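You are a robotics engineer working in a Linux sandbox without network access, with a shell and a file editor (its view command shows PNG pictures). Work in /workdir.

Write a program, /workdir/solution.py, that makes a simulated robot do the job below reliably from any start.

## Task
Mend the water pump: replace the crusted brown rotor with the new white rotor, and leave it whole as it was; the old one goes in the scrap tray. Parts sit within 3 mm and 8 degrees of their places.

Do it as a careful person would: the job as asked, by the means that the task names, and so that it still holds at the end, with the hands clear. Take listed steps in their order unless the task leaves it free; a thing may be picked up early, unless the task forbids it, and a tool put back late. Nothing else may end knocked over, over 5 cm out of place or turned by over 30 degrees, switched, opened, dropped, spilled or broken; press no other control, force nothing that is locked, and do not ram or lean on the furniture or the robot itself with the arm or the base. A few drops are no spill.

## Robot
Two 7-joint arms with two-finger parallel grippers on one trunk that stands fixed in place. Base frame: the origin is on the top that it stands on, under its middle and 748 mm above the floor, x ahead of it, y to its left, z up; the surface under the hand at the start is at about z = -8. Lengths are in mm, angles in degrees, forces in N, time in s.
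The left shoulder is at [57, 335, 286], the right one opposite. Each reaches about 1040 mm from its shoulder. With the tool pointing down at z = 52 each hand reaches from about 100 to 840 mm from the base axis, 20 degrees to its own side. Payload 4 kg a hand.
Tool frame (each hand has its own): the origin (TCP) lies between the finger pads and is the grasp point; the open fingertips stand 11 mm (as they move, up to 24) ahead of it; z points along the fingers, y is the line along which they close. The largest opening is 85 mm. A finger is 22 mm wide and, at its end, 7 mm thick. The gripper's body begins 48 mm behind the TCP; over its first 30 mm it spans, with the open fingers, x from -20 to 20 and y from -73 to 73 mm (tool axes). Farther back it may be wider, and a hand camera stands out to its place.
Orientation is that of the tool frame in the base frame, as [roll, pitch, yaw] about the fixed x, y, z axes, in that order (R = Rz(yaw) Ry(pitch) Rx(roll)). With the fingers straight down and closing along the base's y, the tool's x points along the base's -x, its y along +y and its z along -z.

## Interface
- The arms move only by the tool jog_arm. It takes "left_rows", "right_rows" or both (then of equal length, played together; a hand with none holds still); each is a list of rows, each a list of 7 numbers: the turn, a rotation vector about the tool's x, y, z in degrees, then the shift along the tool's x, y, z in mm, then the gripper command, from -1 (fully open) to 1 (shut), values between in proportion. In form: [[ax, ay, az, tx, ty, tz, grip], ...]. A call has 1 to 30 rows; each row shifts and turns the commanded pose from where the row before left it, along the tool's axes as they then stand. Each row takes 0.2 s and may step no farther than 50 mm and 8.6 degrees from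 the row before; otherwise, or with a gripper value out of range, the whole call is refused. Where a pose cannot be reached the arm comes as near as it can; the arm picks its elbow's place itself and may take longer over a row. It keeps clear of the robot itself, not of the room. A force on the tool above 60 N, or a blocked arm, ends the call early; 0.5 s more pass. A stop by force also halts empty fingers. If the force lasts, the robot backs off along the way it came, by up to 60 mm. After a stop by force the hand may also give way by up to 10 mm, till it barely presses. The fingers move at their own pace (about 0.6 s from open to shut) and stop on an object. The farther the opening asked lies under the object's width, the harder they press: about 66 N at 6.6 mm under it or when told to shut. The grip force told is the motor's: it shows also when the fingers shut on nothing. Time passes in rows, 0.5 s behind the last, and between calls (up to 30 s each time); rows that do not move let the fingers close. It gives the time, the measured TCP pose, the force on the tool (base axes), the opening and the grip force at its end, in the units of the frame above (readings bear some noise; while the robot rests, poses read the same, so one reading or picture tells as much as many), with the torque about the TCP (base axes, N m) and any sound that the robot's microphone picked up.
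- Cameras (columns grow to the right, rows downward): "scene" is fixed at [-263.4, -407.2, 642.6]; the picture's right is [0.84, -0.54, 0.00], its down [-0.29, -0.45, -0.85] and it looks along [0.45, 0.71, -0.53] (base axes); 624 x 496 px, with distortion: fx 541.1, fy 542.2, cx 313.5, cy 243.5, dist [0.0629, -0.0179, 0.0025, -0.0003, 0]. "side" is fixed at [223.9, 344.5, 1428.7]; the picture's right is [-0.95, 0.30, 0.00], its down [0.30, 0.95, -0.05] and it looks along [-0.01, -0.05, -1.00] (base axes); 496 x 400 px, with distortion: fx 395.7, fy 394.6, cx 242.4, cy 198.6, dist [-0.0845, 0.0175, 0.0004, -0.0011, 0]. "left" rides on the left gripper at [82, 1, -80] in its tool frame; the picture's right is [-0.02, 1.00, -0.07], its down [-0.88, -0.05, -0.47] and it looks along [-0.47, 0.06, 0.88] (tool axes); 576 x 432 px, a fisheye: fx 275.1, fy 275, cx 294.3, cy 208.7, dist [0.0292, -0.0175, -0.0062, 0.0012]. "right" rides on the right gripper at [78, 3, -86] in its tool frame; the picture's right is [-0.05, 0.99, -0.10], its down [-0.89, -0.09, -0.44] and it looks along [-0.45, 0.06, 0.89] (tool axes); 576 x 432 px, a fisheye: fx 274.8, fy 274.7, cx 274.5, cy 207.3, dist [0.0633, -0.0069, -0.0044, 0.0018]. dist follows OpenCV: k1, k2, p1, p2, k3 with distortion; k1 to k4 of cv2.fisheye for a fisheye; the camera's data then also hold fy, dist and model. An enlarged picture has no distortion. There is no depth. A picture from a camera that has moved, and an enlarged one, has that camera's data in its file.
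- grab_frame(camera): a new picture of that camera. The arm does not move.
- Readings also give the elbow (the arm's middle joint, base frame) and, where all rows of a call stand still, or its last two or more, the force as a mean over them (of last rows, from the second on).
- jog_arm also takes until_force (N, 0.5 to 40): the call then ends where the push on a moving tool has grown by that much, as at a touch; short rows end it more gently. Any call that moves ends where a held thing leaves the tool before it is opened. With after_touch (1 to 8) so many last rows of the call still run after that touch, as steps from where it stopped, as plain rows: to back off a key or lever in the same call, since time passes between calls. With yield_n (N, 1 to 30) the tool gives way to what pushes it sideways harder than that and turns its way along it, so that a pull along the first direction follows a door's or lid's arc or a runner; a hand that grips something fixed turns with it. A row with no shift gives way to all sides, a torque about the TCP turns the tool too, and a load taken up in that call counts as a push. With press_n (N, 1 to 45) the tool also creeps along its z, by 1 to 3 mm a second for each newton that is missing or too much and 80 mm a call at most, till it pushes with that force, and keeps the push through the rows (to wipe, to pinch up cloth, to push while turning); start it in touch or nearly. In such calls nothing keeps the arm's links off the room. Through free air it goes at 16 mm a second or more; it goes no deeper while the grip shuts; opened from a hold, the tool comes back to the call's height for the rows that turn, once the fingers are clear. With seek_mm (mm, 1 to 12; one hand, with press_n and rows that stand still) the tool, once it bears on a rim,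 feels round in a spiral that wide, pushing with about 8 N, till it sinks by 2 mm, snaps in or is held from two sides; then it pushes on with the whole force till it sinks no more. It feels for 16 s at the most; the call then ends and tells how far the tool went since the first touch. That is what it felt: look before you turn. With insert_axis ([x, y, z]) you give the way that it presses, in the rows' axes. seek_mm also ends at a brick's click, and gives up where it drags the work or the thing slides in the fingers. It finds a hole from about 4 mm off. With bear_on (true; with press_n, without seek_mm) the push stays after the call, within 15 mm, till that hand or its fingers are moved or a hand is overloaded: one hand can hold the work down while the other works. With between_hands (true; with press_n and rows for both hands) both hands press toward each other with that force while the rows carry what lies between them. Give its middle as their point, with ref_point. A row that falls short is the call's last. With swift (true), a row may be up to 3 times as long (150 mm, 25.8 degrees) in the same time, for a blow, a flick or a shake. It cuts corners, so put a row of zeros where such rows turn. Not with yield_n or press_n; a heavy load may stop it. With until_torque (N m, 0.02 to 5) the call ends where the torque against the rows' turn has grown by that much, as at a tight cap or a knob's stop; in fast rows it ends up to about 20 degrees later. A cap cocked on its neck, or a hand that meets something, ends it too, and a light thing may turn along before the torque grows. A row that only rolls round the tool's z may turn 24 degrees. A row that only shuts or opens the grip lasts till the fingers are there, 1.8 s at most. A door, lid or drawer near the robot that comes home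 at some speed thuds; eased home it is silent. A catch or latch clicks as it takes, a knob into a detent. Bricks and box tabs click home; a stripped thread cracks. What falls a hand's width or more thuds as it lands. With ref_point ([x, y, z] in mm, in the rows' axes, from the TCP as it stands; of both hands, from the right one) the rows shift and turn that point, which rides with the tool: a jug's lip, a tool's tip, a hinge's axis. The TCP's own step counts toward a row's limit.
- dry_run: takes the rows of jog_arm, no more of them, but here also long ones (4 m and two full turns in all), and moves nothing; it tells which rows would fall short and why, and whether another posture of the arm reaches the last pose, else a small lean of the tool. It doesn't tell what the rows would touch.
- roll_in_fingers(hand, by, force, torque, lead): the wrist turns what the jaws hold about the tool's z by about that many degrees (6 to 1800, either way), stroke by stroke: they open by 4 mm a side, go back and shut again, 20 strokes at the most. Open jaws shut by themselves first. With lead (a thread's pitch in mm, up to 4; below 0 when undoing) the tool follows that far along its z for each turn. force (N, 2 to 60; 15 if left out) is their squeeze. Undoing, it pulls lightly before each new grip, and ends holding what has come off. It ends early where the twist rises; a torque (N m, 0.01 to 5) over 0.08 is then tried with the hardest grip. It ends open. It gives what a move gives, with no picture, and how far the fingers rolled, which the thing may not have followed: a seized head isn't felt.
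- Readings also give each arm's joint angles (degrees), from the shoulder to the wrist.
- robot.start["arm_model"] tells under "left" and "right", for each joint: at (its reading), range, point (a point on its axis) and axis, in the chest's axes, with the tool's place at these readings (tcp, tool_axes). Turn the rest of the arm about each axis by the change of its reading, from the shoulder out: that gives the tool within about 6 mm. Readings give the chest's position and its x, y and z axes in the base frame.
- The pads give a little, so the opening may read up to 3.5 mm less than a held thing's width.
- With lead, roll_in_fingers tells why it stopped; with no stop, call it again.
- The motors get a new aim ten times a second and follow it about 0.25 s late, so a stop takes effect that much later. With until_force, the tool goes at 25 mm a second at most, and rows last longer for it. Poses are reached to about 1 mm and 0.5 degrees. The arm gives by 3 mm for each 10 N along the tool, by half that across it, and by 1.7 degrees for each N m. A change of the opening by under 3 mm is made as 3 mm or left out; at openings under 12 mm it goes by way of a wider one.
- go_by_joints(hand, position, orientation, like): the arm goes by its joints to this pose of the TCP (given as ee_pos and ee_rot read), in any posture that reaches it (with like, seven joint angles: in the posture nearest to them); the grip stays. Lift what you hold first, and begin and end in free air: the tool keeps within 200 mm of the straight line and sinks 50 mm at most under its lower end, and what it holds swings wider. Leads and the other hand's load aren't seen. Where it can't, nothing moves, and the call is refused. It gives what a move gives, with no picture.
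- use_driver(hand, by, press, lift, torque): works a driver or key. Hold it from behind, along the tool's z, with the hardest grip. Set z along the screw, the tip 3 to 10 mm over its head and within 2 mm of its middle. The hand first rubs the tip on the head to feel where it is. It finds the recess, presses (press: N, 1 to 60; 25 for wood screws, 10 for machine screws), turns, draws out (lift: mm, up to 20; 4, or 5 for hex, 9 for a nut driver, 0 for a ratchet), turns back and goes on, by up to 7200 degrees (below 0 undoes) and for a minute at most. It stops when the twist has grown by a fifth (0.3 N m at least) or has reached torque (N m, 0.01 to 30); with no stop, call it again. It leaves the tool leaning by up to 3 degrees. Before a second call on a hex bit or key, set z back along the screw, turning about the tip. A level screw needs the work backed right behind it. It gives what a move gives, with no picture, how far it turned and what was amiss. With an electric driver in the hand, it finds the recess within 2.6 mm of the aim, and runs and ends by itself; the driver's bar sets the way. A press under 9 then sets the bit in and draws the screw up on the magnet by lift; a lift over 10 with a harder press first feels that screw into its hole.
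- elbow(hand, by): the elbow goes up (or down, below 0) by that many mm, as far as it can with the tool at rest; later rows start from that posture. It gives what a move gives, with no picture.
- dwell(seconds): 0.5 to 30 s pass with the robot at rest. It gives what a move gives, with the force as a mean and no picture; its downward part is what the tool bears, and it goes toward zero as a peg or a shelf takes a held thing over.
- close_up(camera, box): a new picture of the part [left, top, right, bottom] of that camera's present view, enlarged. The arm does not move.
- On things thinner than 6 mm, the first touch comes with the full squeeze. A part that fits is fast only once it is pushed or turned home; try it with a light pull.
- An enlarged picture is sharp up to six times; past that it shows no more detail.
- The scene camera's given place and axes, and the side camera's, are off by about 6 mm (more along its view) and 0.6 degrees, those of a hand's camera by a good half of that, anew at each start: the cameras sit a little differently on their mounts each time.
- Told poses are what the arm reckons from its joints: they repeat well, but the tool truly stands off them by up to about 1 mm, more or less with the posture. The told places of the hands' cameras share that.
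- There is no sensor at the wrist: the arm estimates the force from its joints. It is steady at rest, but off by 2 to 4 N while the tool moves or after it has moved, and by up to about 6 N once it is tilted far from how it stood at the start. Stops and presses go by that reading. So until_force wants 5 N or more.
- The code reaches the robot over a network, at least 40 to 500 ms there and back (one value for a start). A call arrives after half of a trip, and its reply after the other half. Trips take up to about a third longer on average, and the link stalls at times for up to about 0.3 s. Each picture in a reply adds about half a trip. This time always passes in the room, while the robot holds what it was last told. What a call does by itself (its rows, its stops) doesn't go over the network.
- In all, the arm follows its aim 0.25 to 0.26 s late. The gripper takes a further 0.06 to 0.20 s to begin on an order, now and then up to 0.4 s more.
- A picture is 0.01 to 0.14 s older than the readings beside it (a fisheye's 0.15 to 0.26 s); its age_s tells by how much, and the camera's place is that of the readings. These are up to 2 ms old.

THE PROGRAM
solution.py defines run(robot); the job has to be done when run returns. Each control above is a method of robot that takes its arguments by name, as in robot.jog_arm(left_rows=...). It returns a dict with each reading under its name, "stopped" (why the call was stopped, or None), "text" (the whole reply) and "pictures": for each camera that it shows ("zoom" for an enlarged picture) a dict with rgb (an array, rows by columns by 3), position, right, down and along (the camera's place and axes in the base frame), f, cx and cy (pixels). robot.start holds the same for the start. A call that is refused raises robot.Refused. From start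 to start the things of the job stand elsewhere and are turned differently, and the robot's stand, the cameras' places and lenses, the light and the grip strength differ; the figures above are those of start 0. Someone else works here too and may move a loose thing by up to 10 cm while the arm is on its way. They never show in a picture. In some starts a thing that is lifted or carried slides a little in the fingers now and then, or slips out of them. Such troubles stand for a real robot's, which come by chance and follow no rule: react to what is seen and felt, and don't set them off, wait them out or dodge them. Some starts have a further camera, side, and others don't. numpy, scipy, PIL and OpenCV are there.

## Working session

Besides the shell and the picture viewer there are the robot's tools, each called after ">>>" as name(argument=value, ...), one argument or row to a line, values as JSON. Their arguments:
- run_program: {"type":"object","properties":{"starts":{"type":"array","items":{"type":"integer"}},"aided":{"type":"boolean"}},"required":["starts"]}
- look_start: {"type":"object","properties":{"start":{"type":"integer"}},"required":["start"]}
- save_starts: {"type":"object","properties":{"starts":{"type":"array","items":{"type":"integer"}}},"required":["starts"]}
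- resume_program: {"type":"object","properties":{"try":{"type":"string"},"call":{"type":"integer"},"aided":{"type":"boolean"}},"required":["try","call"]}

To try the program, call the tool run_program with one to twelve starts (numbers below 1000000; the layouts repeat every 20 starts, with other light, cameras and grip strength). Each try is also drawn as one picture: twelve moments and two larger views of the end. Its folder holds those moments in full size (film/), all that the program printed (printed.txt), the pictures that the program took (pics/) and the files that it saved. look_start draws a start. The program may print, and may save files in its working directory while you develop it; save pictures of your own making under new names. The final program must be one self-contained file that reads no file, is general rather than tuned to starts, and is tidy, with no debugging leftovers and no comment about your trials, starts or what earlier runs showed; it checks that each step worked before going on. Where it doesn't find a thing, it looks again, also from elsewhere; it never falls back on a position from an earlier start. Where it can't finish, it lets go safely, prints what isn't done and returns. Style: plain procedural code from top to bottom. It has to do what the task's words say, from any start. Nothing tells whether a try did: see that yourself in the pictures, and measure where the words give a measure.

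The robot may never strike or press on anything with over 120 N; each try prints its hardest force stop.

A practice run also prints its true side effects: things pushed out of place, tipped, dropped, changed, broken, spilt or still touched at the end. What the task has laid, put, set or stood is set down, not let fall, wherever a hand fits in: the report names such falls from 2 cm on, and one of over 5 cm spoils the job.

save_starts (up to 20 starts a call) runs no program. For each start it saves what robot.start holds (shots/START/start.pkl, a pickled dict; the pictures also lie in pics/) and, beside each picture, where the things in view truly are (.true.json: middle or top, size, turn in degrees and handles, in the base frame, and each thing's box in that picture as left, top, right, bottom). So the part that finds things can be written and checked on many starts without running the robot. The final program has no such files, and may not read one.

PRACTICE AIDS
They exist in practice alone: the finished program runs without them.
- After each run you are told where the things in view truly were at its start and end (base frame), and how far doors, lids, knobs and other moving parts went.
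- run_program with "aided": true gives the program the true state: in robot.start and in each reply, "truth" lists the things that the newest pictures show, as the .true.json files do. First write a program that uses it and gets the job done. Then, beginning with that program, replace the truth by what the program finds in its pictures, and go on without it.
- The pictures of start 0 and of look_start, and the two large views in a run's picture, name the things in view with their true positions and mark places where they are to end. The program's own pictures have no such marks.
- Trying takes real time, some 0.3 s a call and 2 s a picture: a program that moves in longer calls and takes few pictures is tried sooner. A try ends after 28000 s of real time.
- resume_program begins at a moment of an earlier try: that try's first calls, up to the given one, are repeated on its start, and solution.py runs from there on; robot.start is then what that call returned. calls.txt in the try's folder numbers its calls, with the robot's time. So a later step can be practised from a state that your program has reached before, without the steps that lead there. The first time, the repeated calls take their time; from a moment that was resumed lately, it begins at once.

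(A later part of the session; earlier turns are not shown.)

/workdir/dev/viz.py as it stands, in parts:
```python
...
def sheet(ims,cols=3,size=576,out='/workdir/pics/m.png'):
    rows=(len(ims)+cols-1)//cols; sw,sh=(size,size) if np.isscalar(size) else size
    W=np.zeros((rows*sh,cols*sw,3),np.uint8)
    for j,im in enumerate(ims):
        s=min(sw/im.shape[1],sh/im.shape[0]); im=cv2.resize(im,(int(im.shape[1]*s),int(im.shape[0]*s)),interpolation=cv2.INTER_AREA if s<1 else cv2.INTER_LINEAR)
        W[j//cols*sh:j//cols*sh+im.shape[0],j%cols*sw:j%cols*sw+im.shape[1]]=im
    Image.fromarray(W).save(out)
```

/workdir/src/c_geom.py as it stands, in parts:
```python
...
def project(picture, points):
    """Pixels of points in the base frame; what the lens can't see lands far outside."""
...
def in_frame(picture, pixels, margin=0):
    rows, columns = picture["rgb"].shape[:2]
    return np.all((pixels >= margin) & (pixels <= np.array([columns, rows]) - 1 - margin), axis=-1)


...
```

View /workdir/pics/m.png

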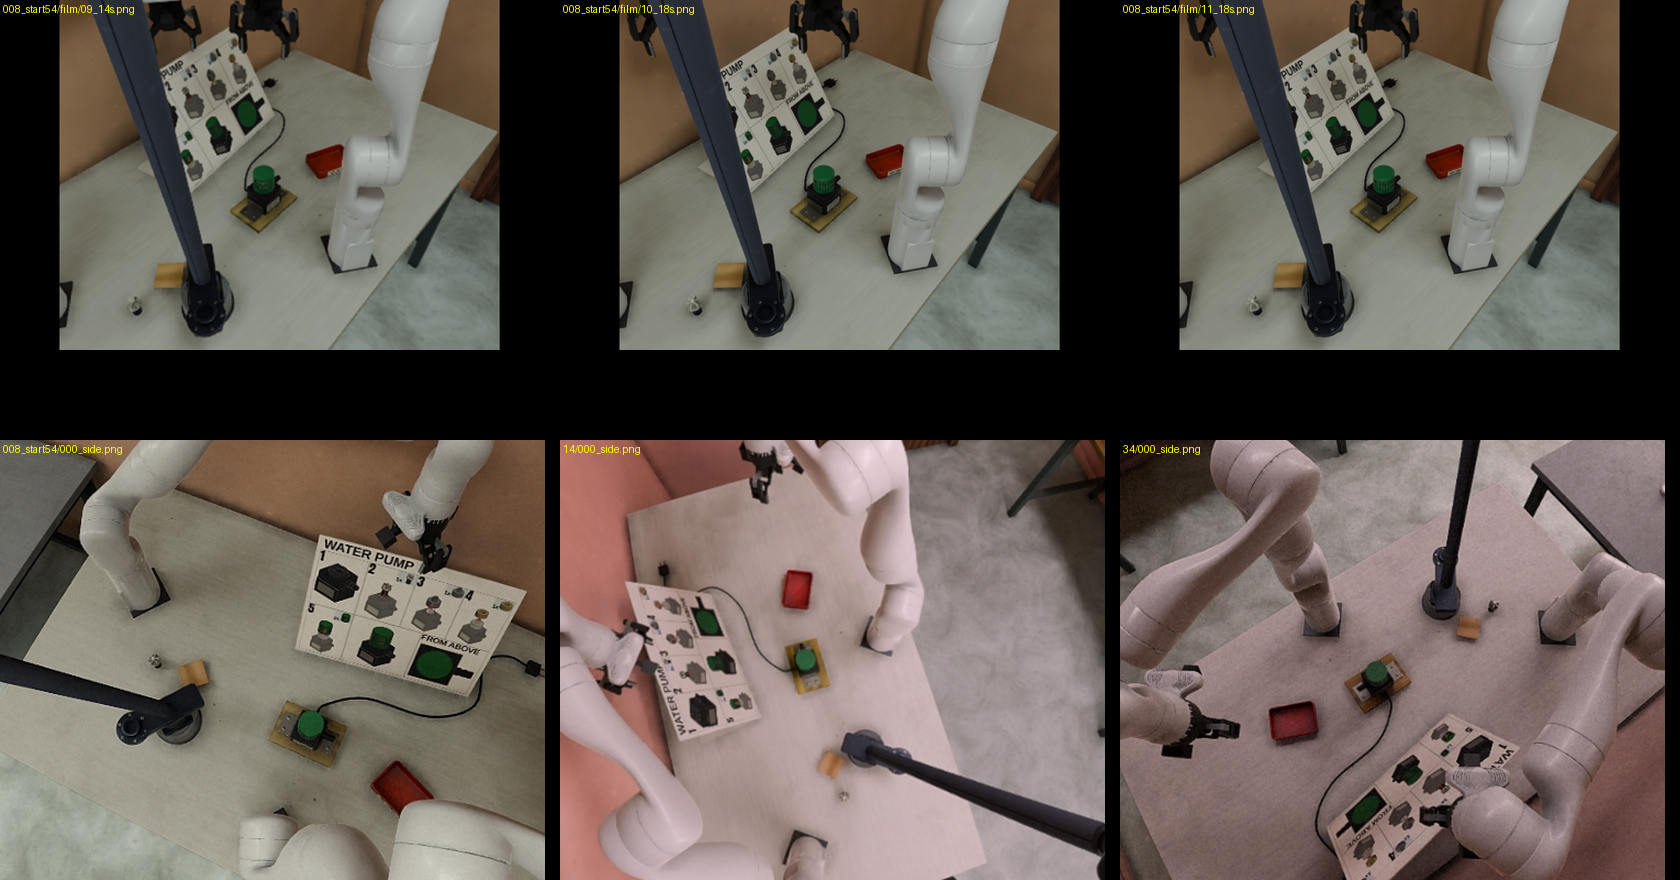

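```bash
cd /workdir/dev && cat > t4.py <<'EOF'
from viz import *
c=[]
for i in range(40):
    s=pickle.load(open(f'../shots/{i}/start.pkl','rb'))
    if i<20: print(i,np.round(s['left_joint angles']).astype(int),np.round(s['left_elbow']).astype(int),np.round(s['right_joint angles']).astype(int),np.round(s['right_elbow']).astype(int))
    for k in ('scene','side'):
        p=s['pictures'][k]
        P=np.array([[x,y,z] for x in (500,650) for y in (-600,-300,0,300,600,900) for z in (500,700,900)])
        c.append((in_frame(p,project(p,P)).sum(),i,k,p['rgb']))
c.sort(key=lambda t:-t[0]); print([t[:3] for t in c[:6]])
sheet([t[3] for t in c[:6]],3,(560,450))
EOF
python3 t4.py
```

```text
0 [ -32   -1    0   92    0   89 -148] [ 49 330 706] [ 47  21   0  80   0  79 134] [ 168 -224  679]
1 [  -8   14   27   84   -6   83 -145] [165 350 693] [ 48  21   2  68  -1  91 134] [ 164 -222  679]
2 [  -6    5   24   96   -2   80 -150] [101 341 704] [ 48  20   2  73  -1  87 134] [ 162 -224  680]
3 [  17   18   44   89  -12   78 -152] [189 297 685] [ 47  21   1  68   0  91 133] [ 165 -224  679]
4 [ 28  40 -14  52   9  89 141] [303 210 608] [  29   17   65   85  -15   88 -145] [ 175 -275  687]
5 [ -12   14   29   85   -7   83 -139] [163 358 693] [ 54  27   4  62  -2  90 129] [ 177 -175  659]
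6 [  23   26   57   83  -22   82 -146] [236 263 662] [ 42  17  -2  74   0  89 136] [ 153 -252  689]
7 [116 -42  77 102  40  89 136] [188 574 604] [ 48  22   1  70   0  89 133] [ 167 -218  677]
8 [  -4    6   29   84   -3   90 -148] [107 339 704] [ 51  25   0  66   0  89 130] [ 177 -195  667]
9 [ 38  46  -1  35   1  99 141] [303 147 577] [ -24   23   22   77   -8   82 -135] [ 208 -401  673]
10 [ -18   24   27   80  -11   79 -134] [224 391 669] [ 48  21   2  71  -1  89 134] [ 163 -223  679]
11 [ 40  32  -1  49   1 100 138] [232 191 644] [  10    6   35  102   -3   74 -154] [ 105 -329  704]
12 [   3   11   33   98   -6   72 -149] [143 332 698] [ 42  19  -3  82   1  79 135] [ 164 -244  684]
13 [ -25    1    8   90    0   88 -147] [ 67 339 706] [ 54  23   9  66  -4  91 134] [ 162 -200  673]
14 [ 34  41   0  40   0  99 145] [292 178 602] [   5   18   42   87  -13   79 -142] [ 198 -325  683]
15 [ -2  14 -34  80   8  88 149] [161 341 694] [-20  20 -60  84  17  86 140] [ 186 -385  684]
16 [116 -38  75  94  37  96 140] [180 554 621] [ 43  18  -1  80   0  82 135] [ 160 -244  685]
17 [ -22   15   22   86   -5   80 -136] [159 376 692] [ 47  21   0  75   0  84 133] [ 167 -223  679]
18 [-46  28 -89 101  29  80 132] [187 479 659] [ 43  15   2  76   0  90 138] [ 143 -259  692]
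19 [  26   14   61   86  -12   88 -145] [157 292 694] [ 47  22   0  80   0  78 133] [ 171 -217  676]
[(np.int64(13), 0, 'side'), (np.int64(12), 13, 'scene'), (np.int64(11), 21, 'scene'), (np.int64(9), 6, 'scene'), (np.int64(9), 6, 'side'), (np.int64(9), 16, 'scene')]
```

View /workdir/pics/m.png

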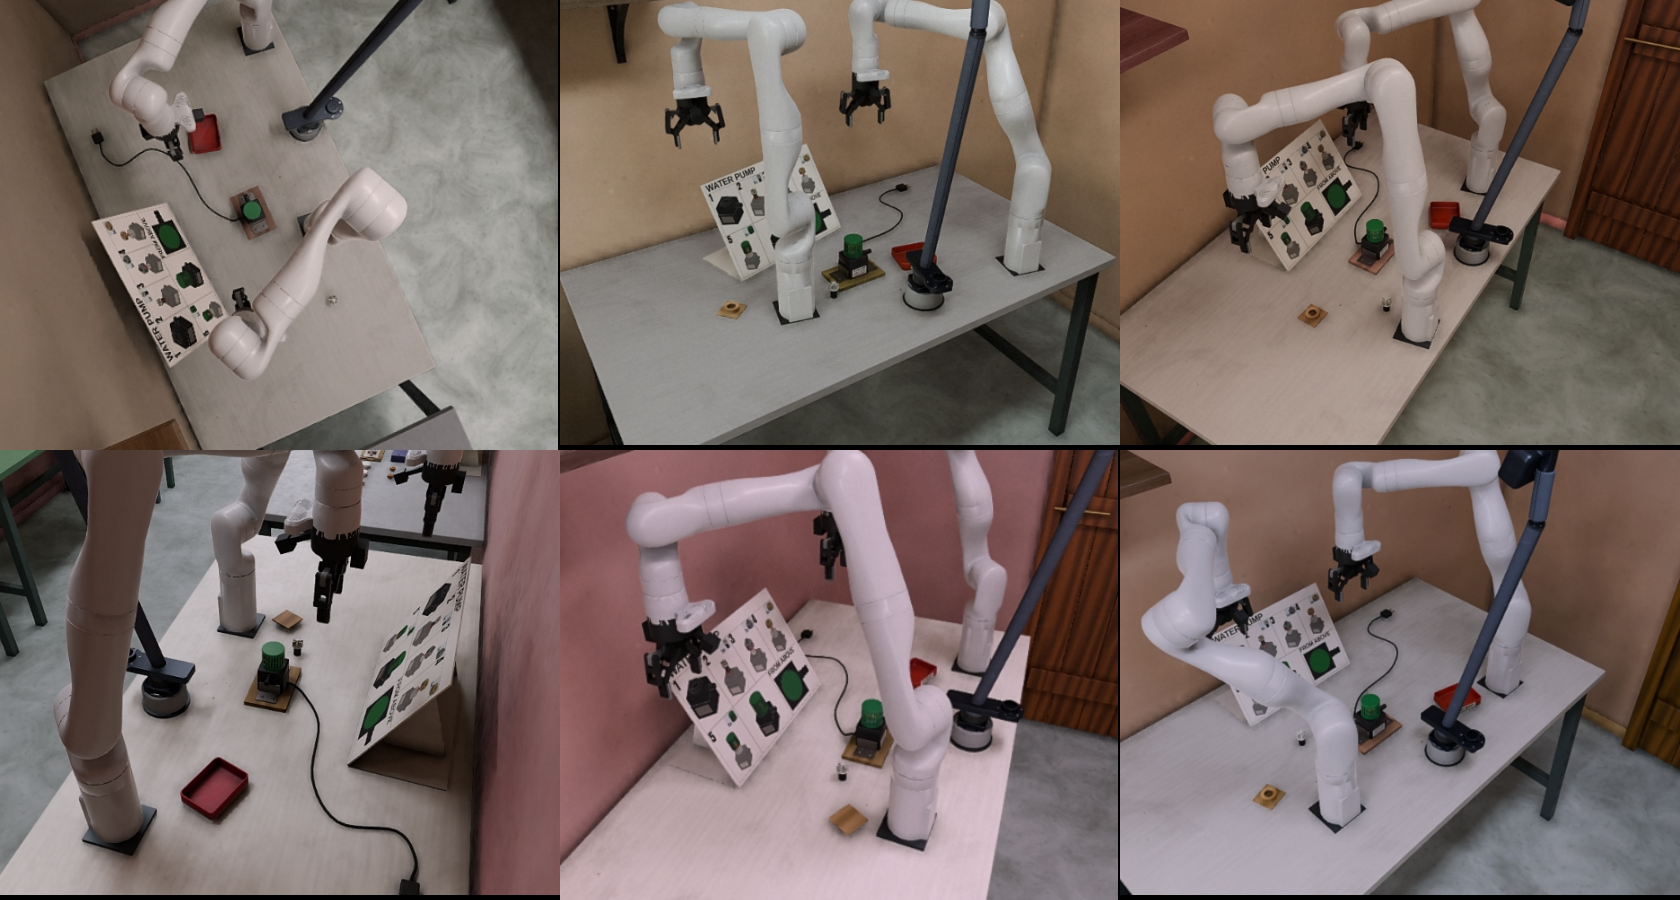

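```bash
cd /workdir; ls; ls src dev runs; cat build.sh; wc -l src/*.py; cat src/a_head.py src/b_parts.py src/c_geom.py
```

```text
build.sh
dev
lib.py
mont.py
pics
runs
shots
solution.py
src
start0
dev:
base.py
t1.py
t2.py
t3.py
t4.py
viz.py

runs:
002_start0
004_start3
005_start3
006_start3
007_start3
008_start40
008_start44
008_start45
008_start48
008_start49
008_start51
008_start52
008_start53
008_start54
008_start58

src:
a_head.py
b_parts.py
c_geom.py
d_fit.py
e_motion.py
f_pics.py
y_begin.py
#!/bin/bash
cd /workdir; cat src/*.py > lib.py
   13 src/a_head.py
   37 src/b_parts.py
  105 src/c_geom.py
  173 src/d_fit.py
  237 src/e_motion.py
   31 src/f_pics.py
   16 src/y_begin.py
  612 total
"""Mend the water pump: swap its crusted rotor for the new one and close it again.

Lengths are in mm and angles in degrees. A pose is a 4 x 4 matrix in the base frame;
a part's own frame has its origin in the middle of its foot and z along its axis.
"""
import itertools
from types import SimpleNamespace

import cv2
import numpy as np
from scipy import ndimage
from scipy.spatial.transform import Rotation

# The parts. tubes: (inner radius, outer radius, bottom, top); rims: (radius, height) of sharp edges;
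# vanes: (length, half thickness, bottom, top); width: between the pads; tips: the fingertips' height over
# the foot in a grip from above; seat: the foot's height over the table in the whole pump; guide: how far
# above its seat the part can first meet the pump.
ROTOR = dict(tubes=[(0, 9.1, 0.6, 29.2), (0, 14, 29.2, 32), (0, 4, 32, 47)],
             rims=[(8.6, 0), (14, 29.2), (14, 32), (4, 47), (3, 48)], vanes=(13.7, 0.9, 32, 43.8),
             height=48, radius=14, width=25, tips=34.5, seat=50, guide=33)
PARTS = {
    "strainer": dict(tubes=[(23, 26, 0.5, 45), (0, 26, 45, 47)], rims=[(25.5, 0), (23, 0), (26, 47), (25, 48)],
                     height=48, radius=26, width=52, tips=17, seat=74, guide=44),
    "filter ring": dict(tubes=[(10, 21, 0, 18)], rims=[(21, 0), (21, 18), (10, 0), (10, 18)],
                        height=18, radius=21, width=42, tips=3.5, seat=99, guide=16),
    "chamber cover": dict(tubes=[(19.5, 22, 0, 19), (6, 22, 19, 21), (6, 9, 21, 36)],
                          rims=[(22, 0), (19.5, 0), (22, 21), (9, 21), (9, 36), (6, 36)],
                          height=36, radius=22, width=44, tips=4, seat=78, guide=21),
    "old rotor": ROTOR,
    "new rotor": ROTOR,
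}
LAYERS = ("strainer", "filter ring", "chamber cover")

# Upright blocks: (x, y, yaw, half length, half width, rounding, height over the table).
PUMP_BLOCKS = [(0, 0, 0, 68, 48, 0, 12), (0, 0, 0, 36, 32, 0, 74), (46, 0, 0, 18, 9, 0, 66), (0, 0, 0, 0, 0, 23, 83)]
ROBOT_BLOCKS = [(0, 0, 0, 0, 0, 57, 80), (-8, 0, 0, 88, 30, 0, 118), (0, 0, 0, 0, 0, 22, 1200)]

HANDS = ("left", "right")
UPPER_ARM, FOREARM, HAND_LENGTH = 421, 314.4, 309.5
LOOSE_HEIGHT = 62

# The map of the table top: rows run along x, columns along y.
CELL, MAP_CORNER = 2.0, np.array([-160.0, -840.0])
MAP = MAP_CORNER + CELL * np.dstack(np.mgrid[:400, :840])


class Mishap(Exception):
    """A step did not go as planned."""


# ---------------------------------------------------------------- geometry

def make_pose(place, turn=np.eye(3)):
    pose = np.eye(4)
    pose[:3, :3], pose[:3, 3] = turn, place
    return pose


def turned(x=0.0, y=0.0, z=0.0):
    return Rotation.from_rotvec([x, y, z], degrees=True).as_matrix()


def shifted(pose, x=0.0, y=0.0, z=0.0):
    return make_pose(pose[:3, 3] + [x, y, z], pose[:3, :3])


def apply(pose, points):
    return np.asarray(points, float) @ pose[:3, :3].T + pose[:3, 3]


def wrap(angle):
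    return (angle + 180) % 360 - 180


def bearing(vector):
    return np.degrees(np.arctan2(vector[1], vector[0]))


def tilt_of(pose):
    return np.degrees(np.arccos(np.clip(pose[2, 2], -1, 1)))


def apart(a, b):
    """Distance and angle between two poses."""
    return (np.linalg.norm(a[:3, 3] - b[:3, 3]),
            np.degrees(Rotation.from_matrix(a[:3, :3].T @ b[:3, :3]).magnitude()))


def camera_axes(picture):
    return np.array([picture["right"], picture["down"], picture["along"]], float).T


def project(picture, points):
    """Pixels of points in the base frame; what the lens can't see lands far outside."""
    q = (np.asarray(points, float) - picture["position"]) @ camera_axes(picture)
    off = np.hypot(q[..., 0], q[..., 1]) + 1e-9
    angle = np.arctan2(off, q[..., 2])
    k = picture.get("dist")
    if picture.get("model") == "fisheye":
        a2 = angle ** 2
        scale = angle * (1 + a2 * (k[0] + a2 * (k[1] + a2 * (k[2] + a2 * k[3])))) / off
        x, y, seen = q[..., 0] * scale, q[..., 1] * scale, angle < 1.0
    else:
        depth = np.maximum(q[..., 2], 1e-3)
        x, y, seen = q[..., 0] / depth, q[..., 1] / depth, angle < 1.4
        if k is not None:
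            r2 = np.minimum(x * x + y * y, 4)
            scale = 1 + r2 * (k[0] + r2 * (k[1] + r2 * k[4]))
            x, y = (x * scale + 2 * k[2] * x * y + k[3] * (r2 + 2 * x * x),
                    y * scale + 2 * k[3] * x * y + k[2] * (r2 + 2 * y * y))
            seen = angle < 0.9
    pixels = np.stack([picture["cx"] + picture["f"] * x, picture["cy"] + picture.get("fy", picture["f"]) * y], -1)
    return np.where(seen[..., None], pixels, -1e4)


def in_frame(picture, pixels, margin=0):
    rows, columns = picture["rgb"].shape[:2]
    return np.all((pixels >= margin) & (pixels <= np.array([columns, rows]) - 1 - margin), axis=-1)


def sample(image, pixels):
    """Values of an image at a two-dimensional array of pixels."""
    return cv2.remap(image, pixels.astype(np.float32), None, cv2.INTER_LINEAR, borderMode=cv2.BORDER_REPLICATE)


def fingertip(opening):
    """How far the fingertips stand ahead of the TCP."""
    return np.sqrt(57.15 ** 2 - (opening / 2 - 5.2) ** 2) - 32.6


def pointing_down(place, yaw, lean=0.0):
    """A tool pose; its camera lies toward yaw, and a lean above 0 raises the camera."""
    return make_pose(place, turned(z=yaw) @ turned(x=180) @ turned(y=lean))


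def yaw_and_swing(pose):
    """A tool's orientation as a turn about the vertical and a swing away from pointing down."""
    turn = pose[:3, :3] @ turned(x=180)
    _, _, z, w = Rotation.from_matrix(turn).as_quat()
    yaw = wrap(2 * np.degrees(np.arctan2(z, w)))
    return yaw, Rotation.from_matrix(turned(z=-yaw) @ turn).as_rotvec(degrees=True)


def between(start, end, step=35.0, long_way=False):
    """Tool poses on the straight way from start to end, each one row from the last."""
    (yaw, swing), (end_yaw, end_swing) = yaw_and_swing(start), yaw_and_swing(end)
    turn = wrap(end_yaw - yaw)
    turn -= long_way * np.copysign(360, turn)
    way = end[:3, 3] - start[:3, 3]
    count = int(max(np.linalg.norm(way) / step, (abs(turn) + np.linalg.norm(end_swing - swing)) / 8)) + 1
    return [make_pose(start[:3, 3] + s * way,
                      turned(z=yaw + s * turn) @ turned(*(swing + s * (end_swing - swing))) @ turned(x=180))
            for s in np.arange(1, count + 1) / count]
```

```bash
cd /workdir; cat src/d_fit.py src/f_pics.py src/y_begin.py
```

```text
# ---------------------------------------------------------------- fitting a part's outline to pictures

def with_edges(picture):
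    """Add the picture's colour gradient, in units of its own grain."""
    smooth = cv2.GaussianBlur(np.sqrt(picture["rgb"].astype(np.float32) + 10), (0, 0), 1.2)
    slope = np.dstack([cv2.Sobel(smooth, -1, 1, 0), cv2.Sobel(smooth, -1, 0, 1)])
    grain = np.percentile(np.linalg.norm(slope[::3, ::3], axis=2), 35)
    return dict(picture, slope=slope / max(grain, 0.12))


def edge_strength(picture, pixels, normals):
    """Gradient across an expected edge, less the gradient along it."""
    slope = sample(picture["slope"], pixels)
    nx, ny = normals[..., :1], normals[..., 1:]
    across = np.linalg.norm(slope[..., :3] * nx + slope[..., 3:] * ny, axis=-1)
    along = np.linalg.norm(slope[..., 3:] * nx - slope[..., :3] * ny, axis=-1)
    return np.maximum(across - 1.5 * along, 0)


def inside_part(part, points):
    r, z = np.hypot(points[..., 0], points[..., 1]), points[..., 2]
    solid = np.zeros(r.shape, bool)
    for inner, outer, low, high in part["tubes"]:
        solid |= (r >= inner * 1.01) & (r < outer - 0.1) & (z > low + 0.05) & (z < high - 0.05)
    if "vanes" in part:
        length, half, low, high = part["vanes"]
        side = r * np.sin((np.arctan2(points[..., 1], points[..., 0]) + np.pi / 6) % (np.pi / 3) - np.pi / 6)
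        solid |= (r < length - 0.1) & (np.abs(side) < half - 0.1) & (z > low) & (z < high - 0.1)
    return solid


def inside_fingers(opening, points):
    x, y, back = np.abs(points[..., 0]), np.abs(points[..., 1]) - opening / 2, fingertip(opening) - points[..., 2]
    return (((x < 12) & (y > -1) & (y < 16) & (back > -1))
            | ((x < 20) & (y > -1) & (y < 34) & (back > 36)) | ((x < 30) & (y < 34) & (points[..., 2] < -47)))


def outline(part, pose, picture, spacing=1.2):
    """Points on the part's edges that the picture should show (part frame), and their normals in it."""
    eye = apply(np.linalg.inv(pose), picture["position"])
    points, tangents, lines = [], [], []
    for radius, z in part["rims"]:
        a = np.linspace(0, 2 * np.pi, int(2 * np.pi * radius / spacing), endpoint=False)
        points.append(np.c_[radius * np.cos(a), radius * np.sin(a), np.full(len(a), z)])
        tangents.append(np.c_[-np.sin(a), np.cos(a), np.zeros(len(a))])
    for _, radius, low, high in part["tubes"]:
        if np.hypot(*eye[:2]) > radius and high - low > 4:
            for side in (-1, 1):
                a = np.arctan2(eye[1], eye[0]) + side * np.arccos(radius / np.hypot(*eye[:2]))
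                lines.append([[radius * np.cos(a), radius * np.sin(a), z] for z in (low, high)])
    if "vanes" in part:
        length, half, low, high = part["vanes"]
        vane = [[[length, -half, high], [length, half, high]]]
        for y in (-half, half):
            vane += [[[4.5, y, high], [length, y, high]], [[length, y, low], [length, y, high]]]
        for angle in range(0, 360, 60):
            lines += list(np.array(vane) @ turned(z=angle).T)
    for start, end in np.array(lines, float).reshape(-1, 2, 3):
        length = np.linalg.norm(end - start)
        count = max(2, int(length / spacing))
        points.append(start + (np.arange(count)[:, None] + 0.5) / count * (end - start))
        tangents.append(np.tile((end - start) / length, (count, 1)))
    points, tangents = np.vstack(points), np.vstack(tangents)
    sight = (eye - points) / np.linalg.norm(eye - points, axis=1, keepdims=True)
    rays = points[:, None] + sight[:, None] * np.r_[0.4, 0.8, 1.3, 2:60:1.0][:, None]
    hidden = inside_part(part, rays)
    if "tool" in picture:
        hidden |= inside_fingers(picture["opening"], apply(np.linalg.inv(picture["tool"]) @ pose, rays))
    pixels = project(picture, apply(pose, points))
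    run = project(picture, apply(pose, points + 0.1 * tangents)) - pixels
    keep = ~hidden.any(1) & in_frame(picture, pixels, 4) & (np.abs((sight * tangents).sum(1)) < 0.95)
    normals = np.c_[-run[:, 1], run[:, 0]] / (np.linalg.norm(run, axis=1, keepdims=True) + 1e-9)
    return points[keep], normals[keep]


def pixels_per_mm(picture, place):
    return picture["f"] / max((place - picture["position"]) @ picture["along"], 1)


def nearest_edges(part, pose, picture, reach):
    """The outline's points, their normals, the best edge pixel within reach of each and how clear it is."""
    points, normals = outline(part, pose, picture)
    if len(points) == 0:
        return points, normals, normals, np.zeros(0)
    pixels = project(picture, apply(pose, points))
    span = max(2.0, reach * pixels_per_mm(picture, apply(pose, [0, 0, part["height"] / 2])))
    steps = np.linspace(-span, span, 2 * int(2.5 * span) + 1)
    strength = edge_strength(picture, pixels[:, None] + steps[:, None] * normals[:, None], normals[:, None])
    peak = np.zeros(strength.shape, bool)
    peak[:, 1:-1] = (strength[:, 1:-1] > strength[:, :-2]) & (strength[:, 1:-1] >= strength[:, 2:])
    best = np.argmax(peak * np.sqrt(strength) * np.exp(-(steps / span) ** 2), axis=1)
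    found = (peak * strength)[np.arange(len(best)), best]
    return points, normals, pixels + steps[best, None] * normals, np.clip((found - 0.7) / 2, 0, 1)


def match(part, pose, picture):
    """Share of the part's outline that lies on edges of the picture."""
    clear = nearest_edges(part, pose, picture, 0.4)[3]
    return clear.sum() / max(len(clear), 80)


def nudged(part, pose, change):
    """The pose after a shift and a turn (base axes) about the part's middle."""
    middle = apply(pose, [0, 0, part["height"] / 2])
    turn = turned(*change[3:])
    return make_pose(middle + change[:3] + turn @ (pose[:3, 3] - middle), turn @ pose[:3, :3])


def remounted(picture, change):
    """The picture with its camera shifted and turned along the camera's own axes."""
    axes = camera_axes(picture)
    right, down, along = (axes @ turned(*change[3:])).T
    return dict(picture, position=picture["position"] + axes @ change[:3], right=right, down=down, along=along)


def rough_fit(part, poses, picture, span, axes=np.eye(3)[:2]):
    """Slide each pose over a grid along two axes; gives (score, pose) for each, the best first."""
    line = np.arange(-span, span + 0.1, 0.7)
    shifts = np.array(list(itertools.product(line, line))) @ axes
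    scale = pixels_per_mm(picture, poses[0][:3, 3])
    if "spread" not in picture:
        rows, columns = picture["rgb"].shape[:2]
        grid = np.dstack(np.meshgrid(np.arange(columns), np.arange(rows)))
        picture["spread"] = []
        for a in np.arange(12) * np.pi / 12:
            strength = edge_strength(picture, grid, np.array([np.cos(a), np.sin(a)], np.float32))
            strength = cv2.GaussianBlur(strength, (0, 0), max(1.0, 0.3 * scale))
            picture["spread"].append(strength / (strength + 2))
        picture["spread"] = np.dstack(picture["spread"])
    results = []
    for pose in poses:
        points, normals = outline(part, pose, picture, 2.0)
        pixels = project(picture, apply(pose, points)[None] + shifts[:, None])
        seen = in_frame(picture, pixels)
        at = np.rint(pixels * seen[..., None]).astype(int)
        way = np.rint(np.arctan2(normals[:, 1], normals[:, 0]) / np.pi * 12).astype(int) % 12
        score = (picture["spread"][at[..., 1], at[..., 0], way] * seen).sum(1) / max(len(points), 50)
        results.append((score.max(), shifted(pose, *shifts[np.argmax(score)])))
    return sorted(results, key=lambda result: -result[0])


def fine_fit(part, pose, pictures, freedom, mount_play=np.zeros(6)):
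    """Least-squares fit of the outline. The rows of freedom are the likely changes of the pose;
    mount_play is that of the camera on its bracket. Gives the pose, its match and the camera's change."""
    count = len(freedom)

    def unpack(x):
        return nudged(part, pose, x[:count] @ freedom), [remounted(p, x[count:] * mount_play) for p in pictures]

    def misses(x, edges):
        now, views = unpack(x)
        return np.concatenate([((project(view, apply(now, points)) - found) * normals).sum(1)
                               / pixels_per_mm(picture, pose[:3, 3])
                               for view, picture, (points, normals, found, _) in zip(views, pictures, edges)])

    x = np.zeros(count + 6)
    free = np.eye(count + 6)[:count + 6 * bool(mount_play.any())]
    for reach in (2.0, 1.5, 1.2, 0.9, 0.7, 0.5, 0.5):
        now, views = unpack(x)
        edges = [nearest_edges(part, now, view, reach) for view in views]
        clear = np.concatenate([edge[3] for edge in edges])
        miss = misses(x, edges)
        slopes = np.stack([(misses(x + 0.01 * step, edges) - miss) / 0.01 for step in free], 1)
        change = np.zeros(len(free))
        for _ in range(5):
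            weight = clear / (1 + ((miss + slopes @ change) / (0.3 * reach)) ** 2) ** 2 / 0.3 ** 2
            change = -np.linalg.solve((slopes.T * weight) @ slopes + np.eye(len(free)),
                                      (slopes.T * weight) @ miss + free @ x)
        x = x + change @ free
    now, views = unpack(x)
    return now, np.mean([match(part, now, view) for view in views]), x[count:] * mount_play


# ---------------------------------------------------------------- taking pictures

def as_mounted(job, hand, picture):
    return dict(remounted(picture, job.mount[hand]), tool=tool_pose(job, hand), opening=gap(job, hand))


def hand_camera(job, hand, tool):
    """The data of a hand's camera with the tool at a pose."""
    lens, first_tool = job.lens[hand]
    carried = tool @ np.linalg.inv(first_tool)
    right, down, along = (carried[:3, :3] @ camera_axes(lens)).T
    return remounted(dict(lens, position=apply(carried, lens["position"]), right=right, down=down, along=along),
                     job.mount[hand])


def wide_picture(job, hand):
    return as_mounted(job, hand, call(job, "grab_frame", camera=hand)["pictures"][hand])


def close_picture(job, hand, place, radius):
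    """An enlarged picture of what lies round a place, or None where that is out of view."""
    camera = hand_camera(job, hand, tool_pose(job, hand))
    pixel = project(camera, place)
    if not in_frame(camera, pixel, 6):
        return None
    half = max(radius * camera["f"] / np.linalg.norm(place - camera["position"]), 36)
    size = camera["rgb"].shape[1::-1]
    box = np.clip([pixel - half, pixel + half], 0, size).astype(int).ravel().tolist()
    return with_edges(as_mounted(job, hand, call(job, "close_up", camera=hand, box=box)["pictures"]["zoom"]))


def begin(robot):
    """All that the program keeps in mind while it works."""
    job = SimpleNamespace(robot=robot, readings=dict(robot.start), heard="", aim={}, opening={}, lens={}, mount={},
                          shoulder={}, roll_sign={}, held={}, loose={}, last_seen={}, seats={}, pump=None, tray=None,
                          fitted=[*LAYERS, "old rotor"], table=-5.0, seen=np.zeros(MAP.shape[:2], bool),
                          clutter=np.zeros(MAP.shape[:2], bool), relief=np.full(MAP.shape[:2], -200.0))
    chest = make_pose(robot.start["chest position"], np.array(robot.start["chest axes"]).T)
    for hand in HANDS:
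        arm = robot.start["arm_model"][hand]
        job.aim[hand], job.opening[hand], job.mount[hand] = tool_pose(job, hand), 85, np.zeros(6)
        job.shoulder[hand] = apply(chest, [*arm["point"][0][:2], arm["point"][1][2]])
        job.roll_sign[hand] = -np.sign(np.dot(arm["axis"][6], arm["tool_axes"][2]))
        job.lens[hand] = robot.start["pictures"].get(hand) or wide_picture(job, hand), job.aim[hand]
    return job
```

```bash
cd /workdir; cat src/e_motion.py
```

```text
# ---------------------------------------------------------------- moving an arm

def call(job, control, **arguments):
    reply = getattr(job.robot, control)(**arguments)
    job.readings.update({name: value for name, value in reply.items() if name.startswith(HANDS)})
    job.heard += str(reply.get("heard", ""))
    return reply


def tool_pose(job, hand):
    turn = Rotation.from_euler("xyz", job.readings[hand + "_ee_rot"], degrees=True).as_matrix()
    return make_pose(job.readings[hand + "_ee_pos"], turn)


def gap(job, hand):
    return job.readings[hand + "_finger_gap"]


def rows_through(job, hand, poses):
    rows = []
    for before, after in zip([job.aim[hand]] + poses, poses):
        step = np.linalg.inv(before) @ after
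        rows.append([*Rotation.from_matrix(step[:3, :3]).as_rotvec(degrees=True), *step[:3, 3],
                     np.clip(1 - 2 * job.opening[hand] / 85, -1, 1)])
    return {hand + "_rows": np.array(rows).tolist()}


def jog(job, hand, poses, **options):
    """Move through the poses; tells whether a touch that was asked for ended the move."""
    for first in range(0, len(poses), 30):
        stretch = poses[first:first + 30]
        reply = call(job, "jog_arm", **rows_through(job, hand, stretch), **options)
        why = reply["stopped"] or ("a pose was out of reach" if "out of reach" in reply["text"] else "")
        job.aim[hand] = tool_pose(job, hand) if why or "press_n" in options else stretch[-1]
        if "left the tool" in why:
            lose(job, hand)
        if "as was asked" in why or (why and "seek_mm" in options):
            return True
        if why:
            raise Mishap(why)
    return False


def lose(job, hand):
    name = job.held.pop(hand, ("load",))[0]
    job.last_seen[name] = tool_pose(job, hand)[:2, 3]
    raise Mishap(f"the {name} left the fingers")


def move(job, hand, target, step=25.0, **options):
    return jog(job, hand, between(job.aim[hand], target, step), **options)


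def settle(job, hand, target, within=0.4):
    """Correct the tool, in free air, till it reads the target."""
    for _ in range(4):
        distance, angle = apart(tool_pose(job, hand), target)
        if distance < within and angle < 0.5:
            break
        job.aim[hand] = tool_pose(job, hand)
        jog(job, hand, between(job.aim[hand], target) + [target])


def set_opening(job, hand, opening):
    if opening != job.opening[hand]:
        job.opening[hand] = opening
        jog(job, hand, [job.aim[hand]])


def feel_down(job, hand, target, force=6):
    return move(job, hand, target, 2.0, until_force=force)


# ---------------------------------------------------------------- finding a way

def arm_posture(job, hand, poses):
    """Shoulder-to-wrist span, wrist bend and wrist roll for tool poses, with the elbow up."""
    poses = np.array(poses)
    line = poses[:, :3, 3] - HAND_LENGTH * poses[:, :3, 2] - job.shoulder[hand]
    span, out = np.linalg.norm(line, axis=1), np.linalg.norm(line[:, :2], axis=1)
    rise = np.arctan2(line[:, 2], out) + np.arccos(
        np.clip((UPPER_ARM ** 2 + span ** 2 - FOREARM ** 2) / (2 * UPPER_ARM * span), -1, 1))
    elbow = UPPER_ARM * np.c_[line[:, :2] * (np.cos(rise) / out)[:, None], np.sin(rise)]
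    forearm = np.einsum("ni,nij->jn", line - elbow, poses[:, :3, :3])
    return span, np.degrees(np.arctan2(np.hypot(*forearm[:2]), forearm[2])), bearing(forearm)


def in_reach(job, hand, poses, spare=0):
    span, bend, roll = arm_posture(job, hand, poses)
    return bool(np.all((span > 250 + spare) & (span < 726 - spare) & (bend < 113) & (abs(roll) < 162 - spare))
                and np.all(abs(np.diff(roll)) < 150))


def hand_balls(opening):
    """Balls (x, y, z, radius) that cover the hand, in the tool frame."""
    tip, half = fingertip(opening), opening / 2
    quarter = [(6, half + 4, tip - 5, 5), (4, half + 7, tip - 16, 9), (4, half + 9, tip - 30, 10),
               (4, half + 17, tip - 46, 16), (4, half / 2 + 38, -42, 16), (4, 57, -62, 17), (4, 57, -82, 15),
               (0, 25, -68, 22)]
    rest = [(0, 0, -105, 42), (0, 0, -150, 44), (0, 0, -200, 46), (0, 0, -255, 50), (0, 0, -310, 60),
            (84, 0, -92, 27), (55, 0, -110, 20), (55, 25, -160, 28), (55, -25, -160, 28), (-42, 0, -100, 28)]
    return np.array([(a * x, b * y, z, r) for x, y, z, r in quarter for a in (-1, 1) for b in (-1, 1)] + rest)


def load_balls(load):
    if not load:
        return np.zeros((0, 4))
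    part = PARTS[load[0]]
    a, r = np.arange(8) * np.pi / 4, part["radius"] - 5
    points = np.vstack([np.c_[r * np.cos(a), r * np.sin(a), np.full(8, z)] for z in (5, part["height"] - 5)])
    return np.c_[apply(load[1], points), np.full(16, 7)]


def blocks(job, skip=()):
    """Everything that is known to stand on the table, as upright blocks."""
    found = list(ROBOT_BLOCKS)
    for x, y, _ in job.shoulder.values():
        found += [(x, y, 0, 54, 54, 0, 14), (x, y, 0, 0, 0, 52, 350)]
    if job.pump is not None and "pump" not in skip:
        yaw = bearing(job.pump[:, 0])
        found += [(*apply(job.pump, [x, y, 0])[:2], yaw, *size) for x, y, _, *size in PUMP_BLOCKS]
        found += [(*job.pump[:2, 3], 0, 0, 0, PARTS[name]["radius"], PARTS[name]["seat"] + PARTS[name]["height"])
                  for name in job.fitted if name not in skip]
    if job.tray is not None and "tray" not in skip:
        x, y, yaw, length, width = job.tray
        for a, b in ((1, 0), (-1, 0), (0, 1), (0, -1)):
            middle = turned(z=yaw)[:2, :2] @ [a * (length - 3), b * (width - 3)] + [x, y]
            found.append((*middle, yaw, 3 if a else length, 3 if b else width, 0, 30))
        found.append((*job.tray, 0, 4))
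    for name, pose in job.loose.items():
        if name not in skip:
            part = PARTS[name]
            middle, across = apply(pose, [0, 0, part["height"] / 2]), np.hypot(*pose[:2, 2])
            top = middle[2] - job.table + abs(pose[2, 2]) * part["height"] / 2 + across * part["radius"]
            rounding = part["radius"] * abs(pose[2, 2])
            found.append((*middle[:2], bearing(pose[:, 2]), across * part["height"] / 2, part["radius"] - rounding,
                          rounding, top))
    return found


def beside(block, points):
    """Level distance of points from a block, below 0 inside it."""
    x, y, yaw, length, width, rounding, _ = block
    over = np.abs((points[..., :2] - [x, y]) @ turned(z=yaw)[:2, :2]) - [length, width]
    return np.linalg.norm(np.maximum(over, 0), axis=-1) + np.minimum(over.max(-1), 0) - rounding


def on_map(layer, points):
    cells = np.clip(np.rint((points[..., :2] - MAP_CORNER) / CELL).astype(int), 0, np.array(layer.shape) - 1)
    return layer[cells[..., 0], cells[..., 1]]


def ball_places(poses, balls):
    poses = np.array(poses)
    return np.einsum("nij,bj->nbi", poses[:, :3, :3], balls[:, :3]) + poses[:, None, :3, 3]


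def clearance(job, poses, balls, skip=()):
    """The least room between the balls, carried by the tool through the poses, and the things on the table."""
    places = ball_places(poses, balls)
    height = places[..., 2] - job.table
    room = (height - on_map(job.relief, places)) / 1.7
    for block in blocks(job, skip):
        out, up = beside(block, places), height - block[6]
        room = np.minimum(room, np.hypot(np.maximum(out, 0), np.maximum(up, 0)) + np.minimum(np.maximum(out, up), 0))
    return (room - balls[:, 3]).min()


def over_table(job, pose, balls):
    return (apply(pose, balls[:, :3])[:, 2] - balls[:, 3]).min() - job.table


def can_follow(job, hand, poses):
    """Whether the arm can go through the poses, by its model and then by the robot's own dry run."""
    span, bend, roll = arm_posture(job, hand, [job.aim[hand]] + poses)
    now = job.roll_sign[hand] * job.readings[hand + "_joint angles"][6]
    roll = np.degrees(np.unwrap(np.radians(roll))) + 360 * round((now - roll[0]) / 360)
    if (abs(roll).max() > max(168, abs(roll[0]) + 2) or span.min() < min(246, span[0] - 1)
            or span.max() > max(730, span[0] + 1) or bend.max() > max(115, bend[0] + 1)):
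        return False
    picks = sorted(set(np.linspace(0, len(poses) - 1, 30).round().astype(int)))
    try:
        return "fall short" not in job.robot.dry_run(**rows_through(job, hand, [poses[i] for i in picks]))["text"]
    except job.robot.Refused:
        return False


def route(job, hand, target, onward=()):
    """A clear way up, across and down to the target, from which the arm can also go onward; or None."""
    start, base = job.aim[hand], job.shoulder[hand][:2]
    balls = np.vstack([hand_balls(gap(job, hand)), load_balls(job.held.get(hand))])
    lowest = max(pose[2, 3] + max(0, LOOSE_HEIGHT - over_table(job, pose, balls)) for pose in (start, target))
    sides = [pose[:2, 3] - base for pose in (start, target)]
    outward = sum(side / np.linalg.norm(side) for side in sides)
    middle = (start[:2, 3] + target[:2, 3]) / 2
    vias = [middle, base + outward / np.linalg.norm(outward) * max(350, np.linalg.norm(sides, axis=1).mean()),
            middle + [110, 0], np.array([300, -0.15 * base[1]])]
    wanted = min(15, clearance(job, [start, target], balls) - 1)
    tail = [pose for a, b in zip([target, *onward], onward) for pose in between(a, b)]
    for via, rise, long_way in itertools.product(vias, (0, 40, 80, 150), (False, True)):
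        up, down = (shifted(pose, z=lowest + rise - pose[2, 3]) for pose in (start, target))
        across = between(up, down, long_way=long_way)
        if via is not middle:
            turning = make_pose([*via, lowest + rise], across[(len(across) - 1) // 2][:3, :3])
            across = between(up, turning) + between(turning, down)
        way = between(start, up) + across + between(down, target)
        if clearance(job, way, balls) >= wanted and can_follow(job, hand, way + tail):
            return way
    return None


def travel(job, hand, target, onward=()):
    """Go to the target if there is a way; tells whether there was."""
    way = route(job, hand, target, onward)
    if way:
        jog(job, hand, way + [target])
        settle(job, hand, target, 2.5)
    return bool(way)


def step_aside(job, hand):
    """Take a hand up and out to its own side, away from the other one's work."""
    side = np.sign(job.shoulder[hand][1])
    out = 500 if job.pump is None else np.clip(side * job.pump[1, 3] + 480, 400, 620)
    place = np.array([350, side * out, 390])
    if np.linalg.norm(tool_pose(job, hand)[:3, 3] - place) < 20:
        return
    now = yaw_and_swing(job.aim[hand])[0]
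    poses = [pointing_down(place, now + turn) for turn in (0, 45, -45, 90, -90, 180)]
    if not any(in_reach(job, hand, [pose]) and travel(job, hand, pose) for pose in poses):
        raise Mishap(f"the {hand} hand can't get out of the way")


def other(hand):
    return HANDS[1 - HANDS.index(hand)]
```

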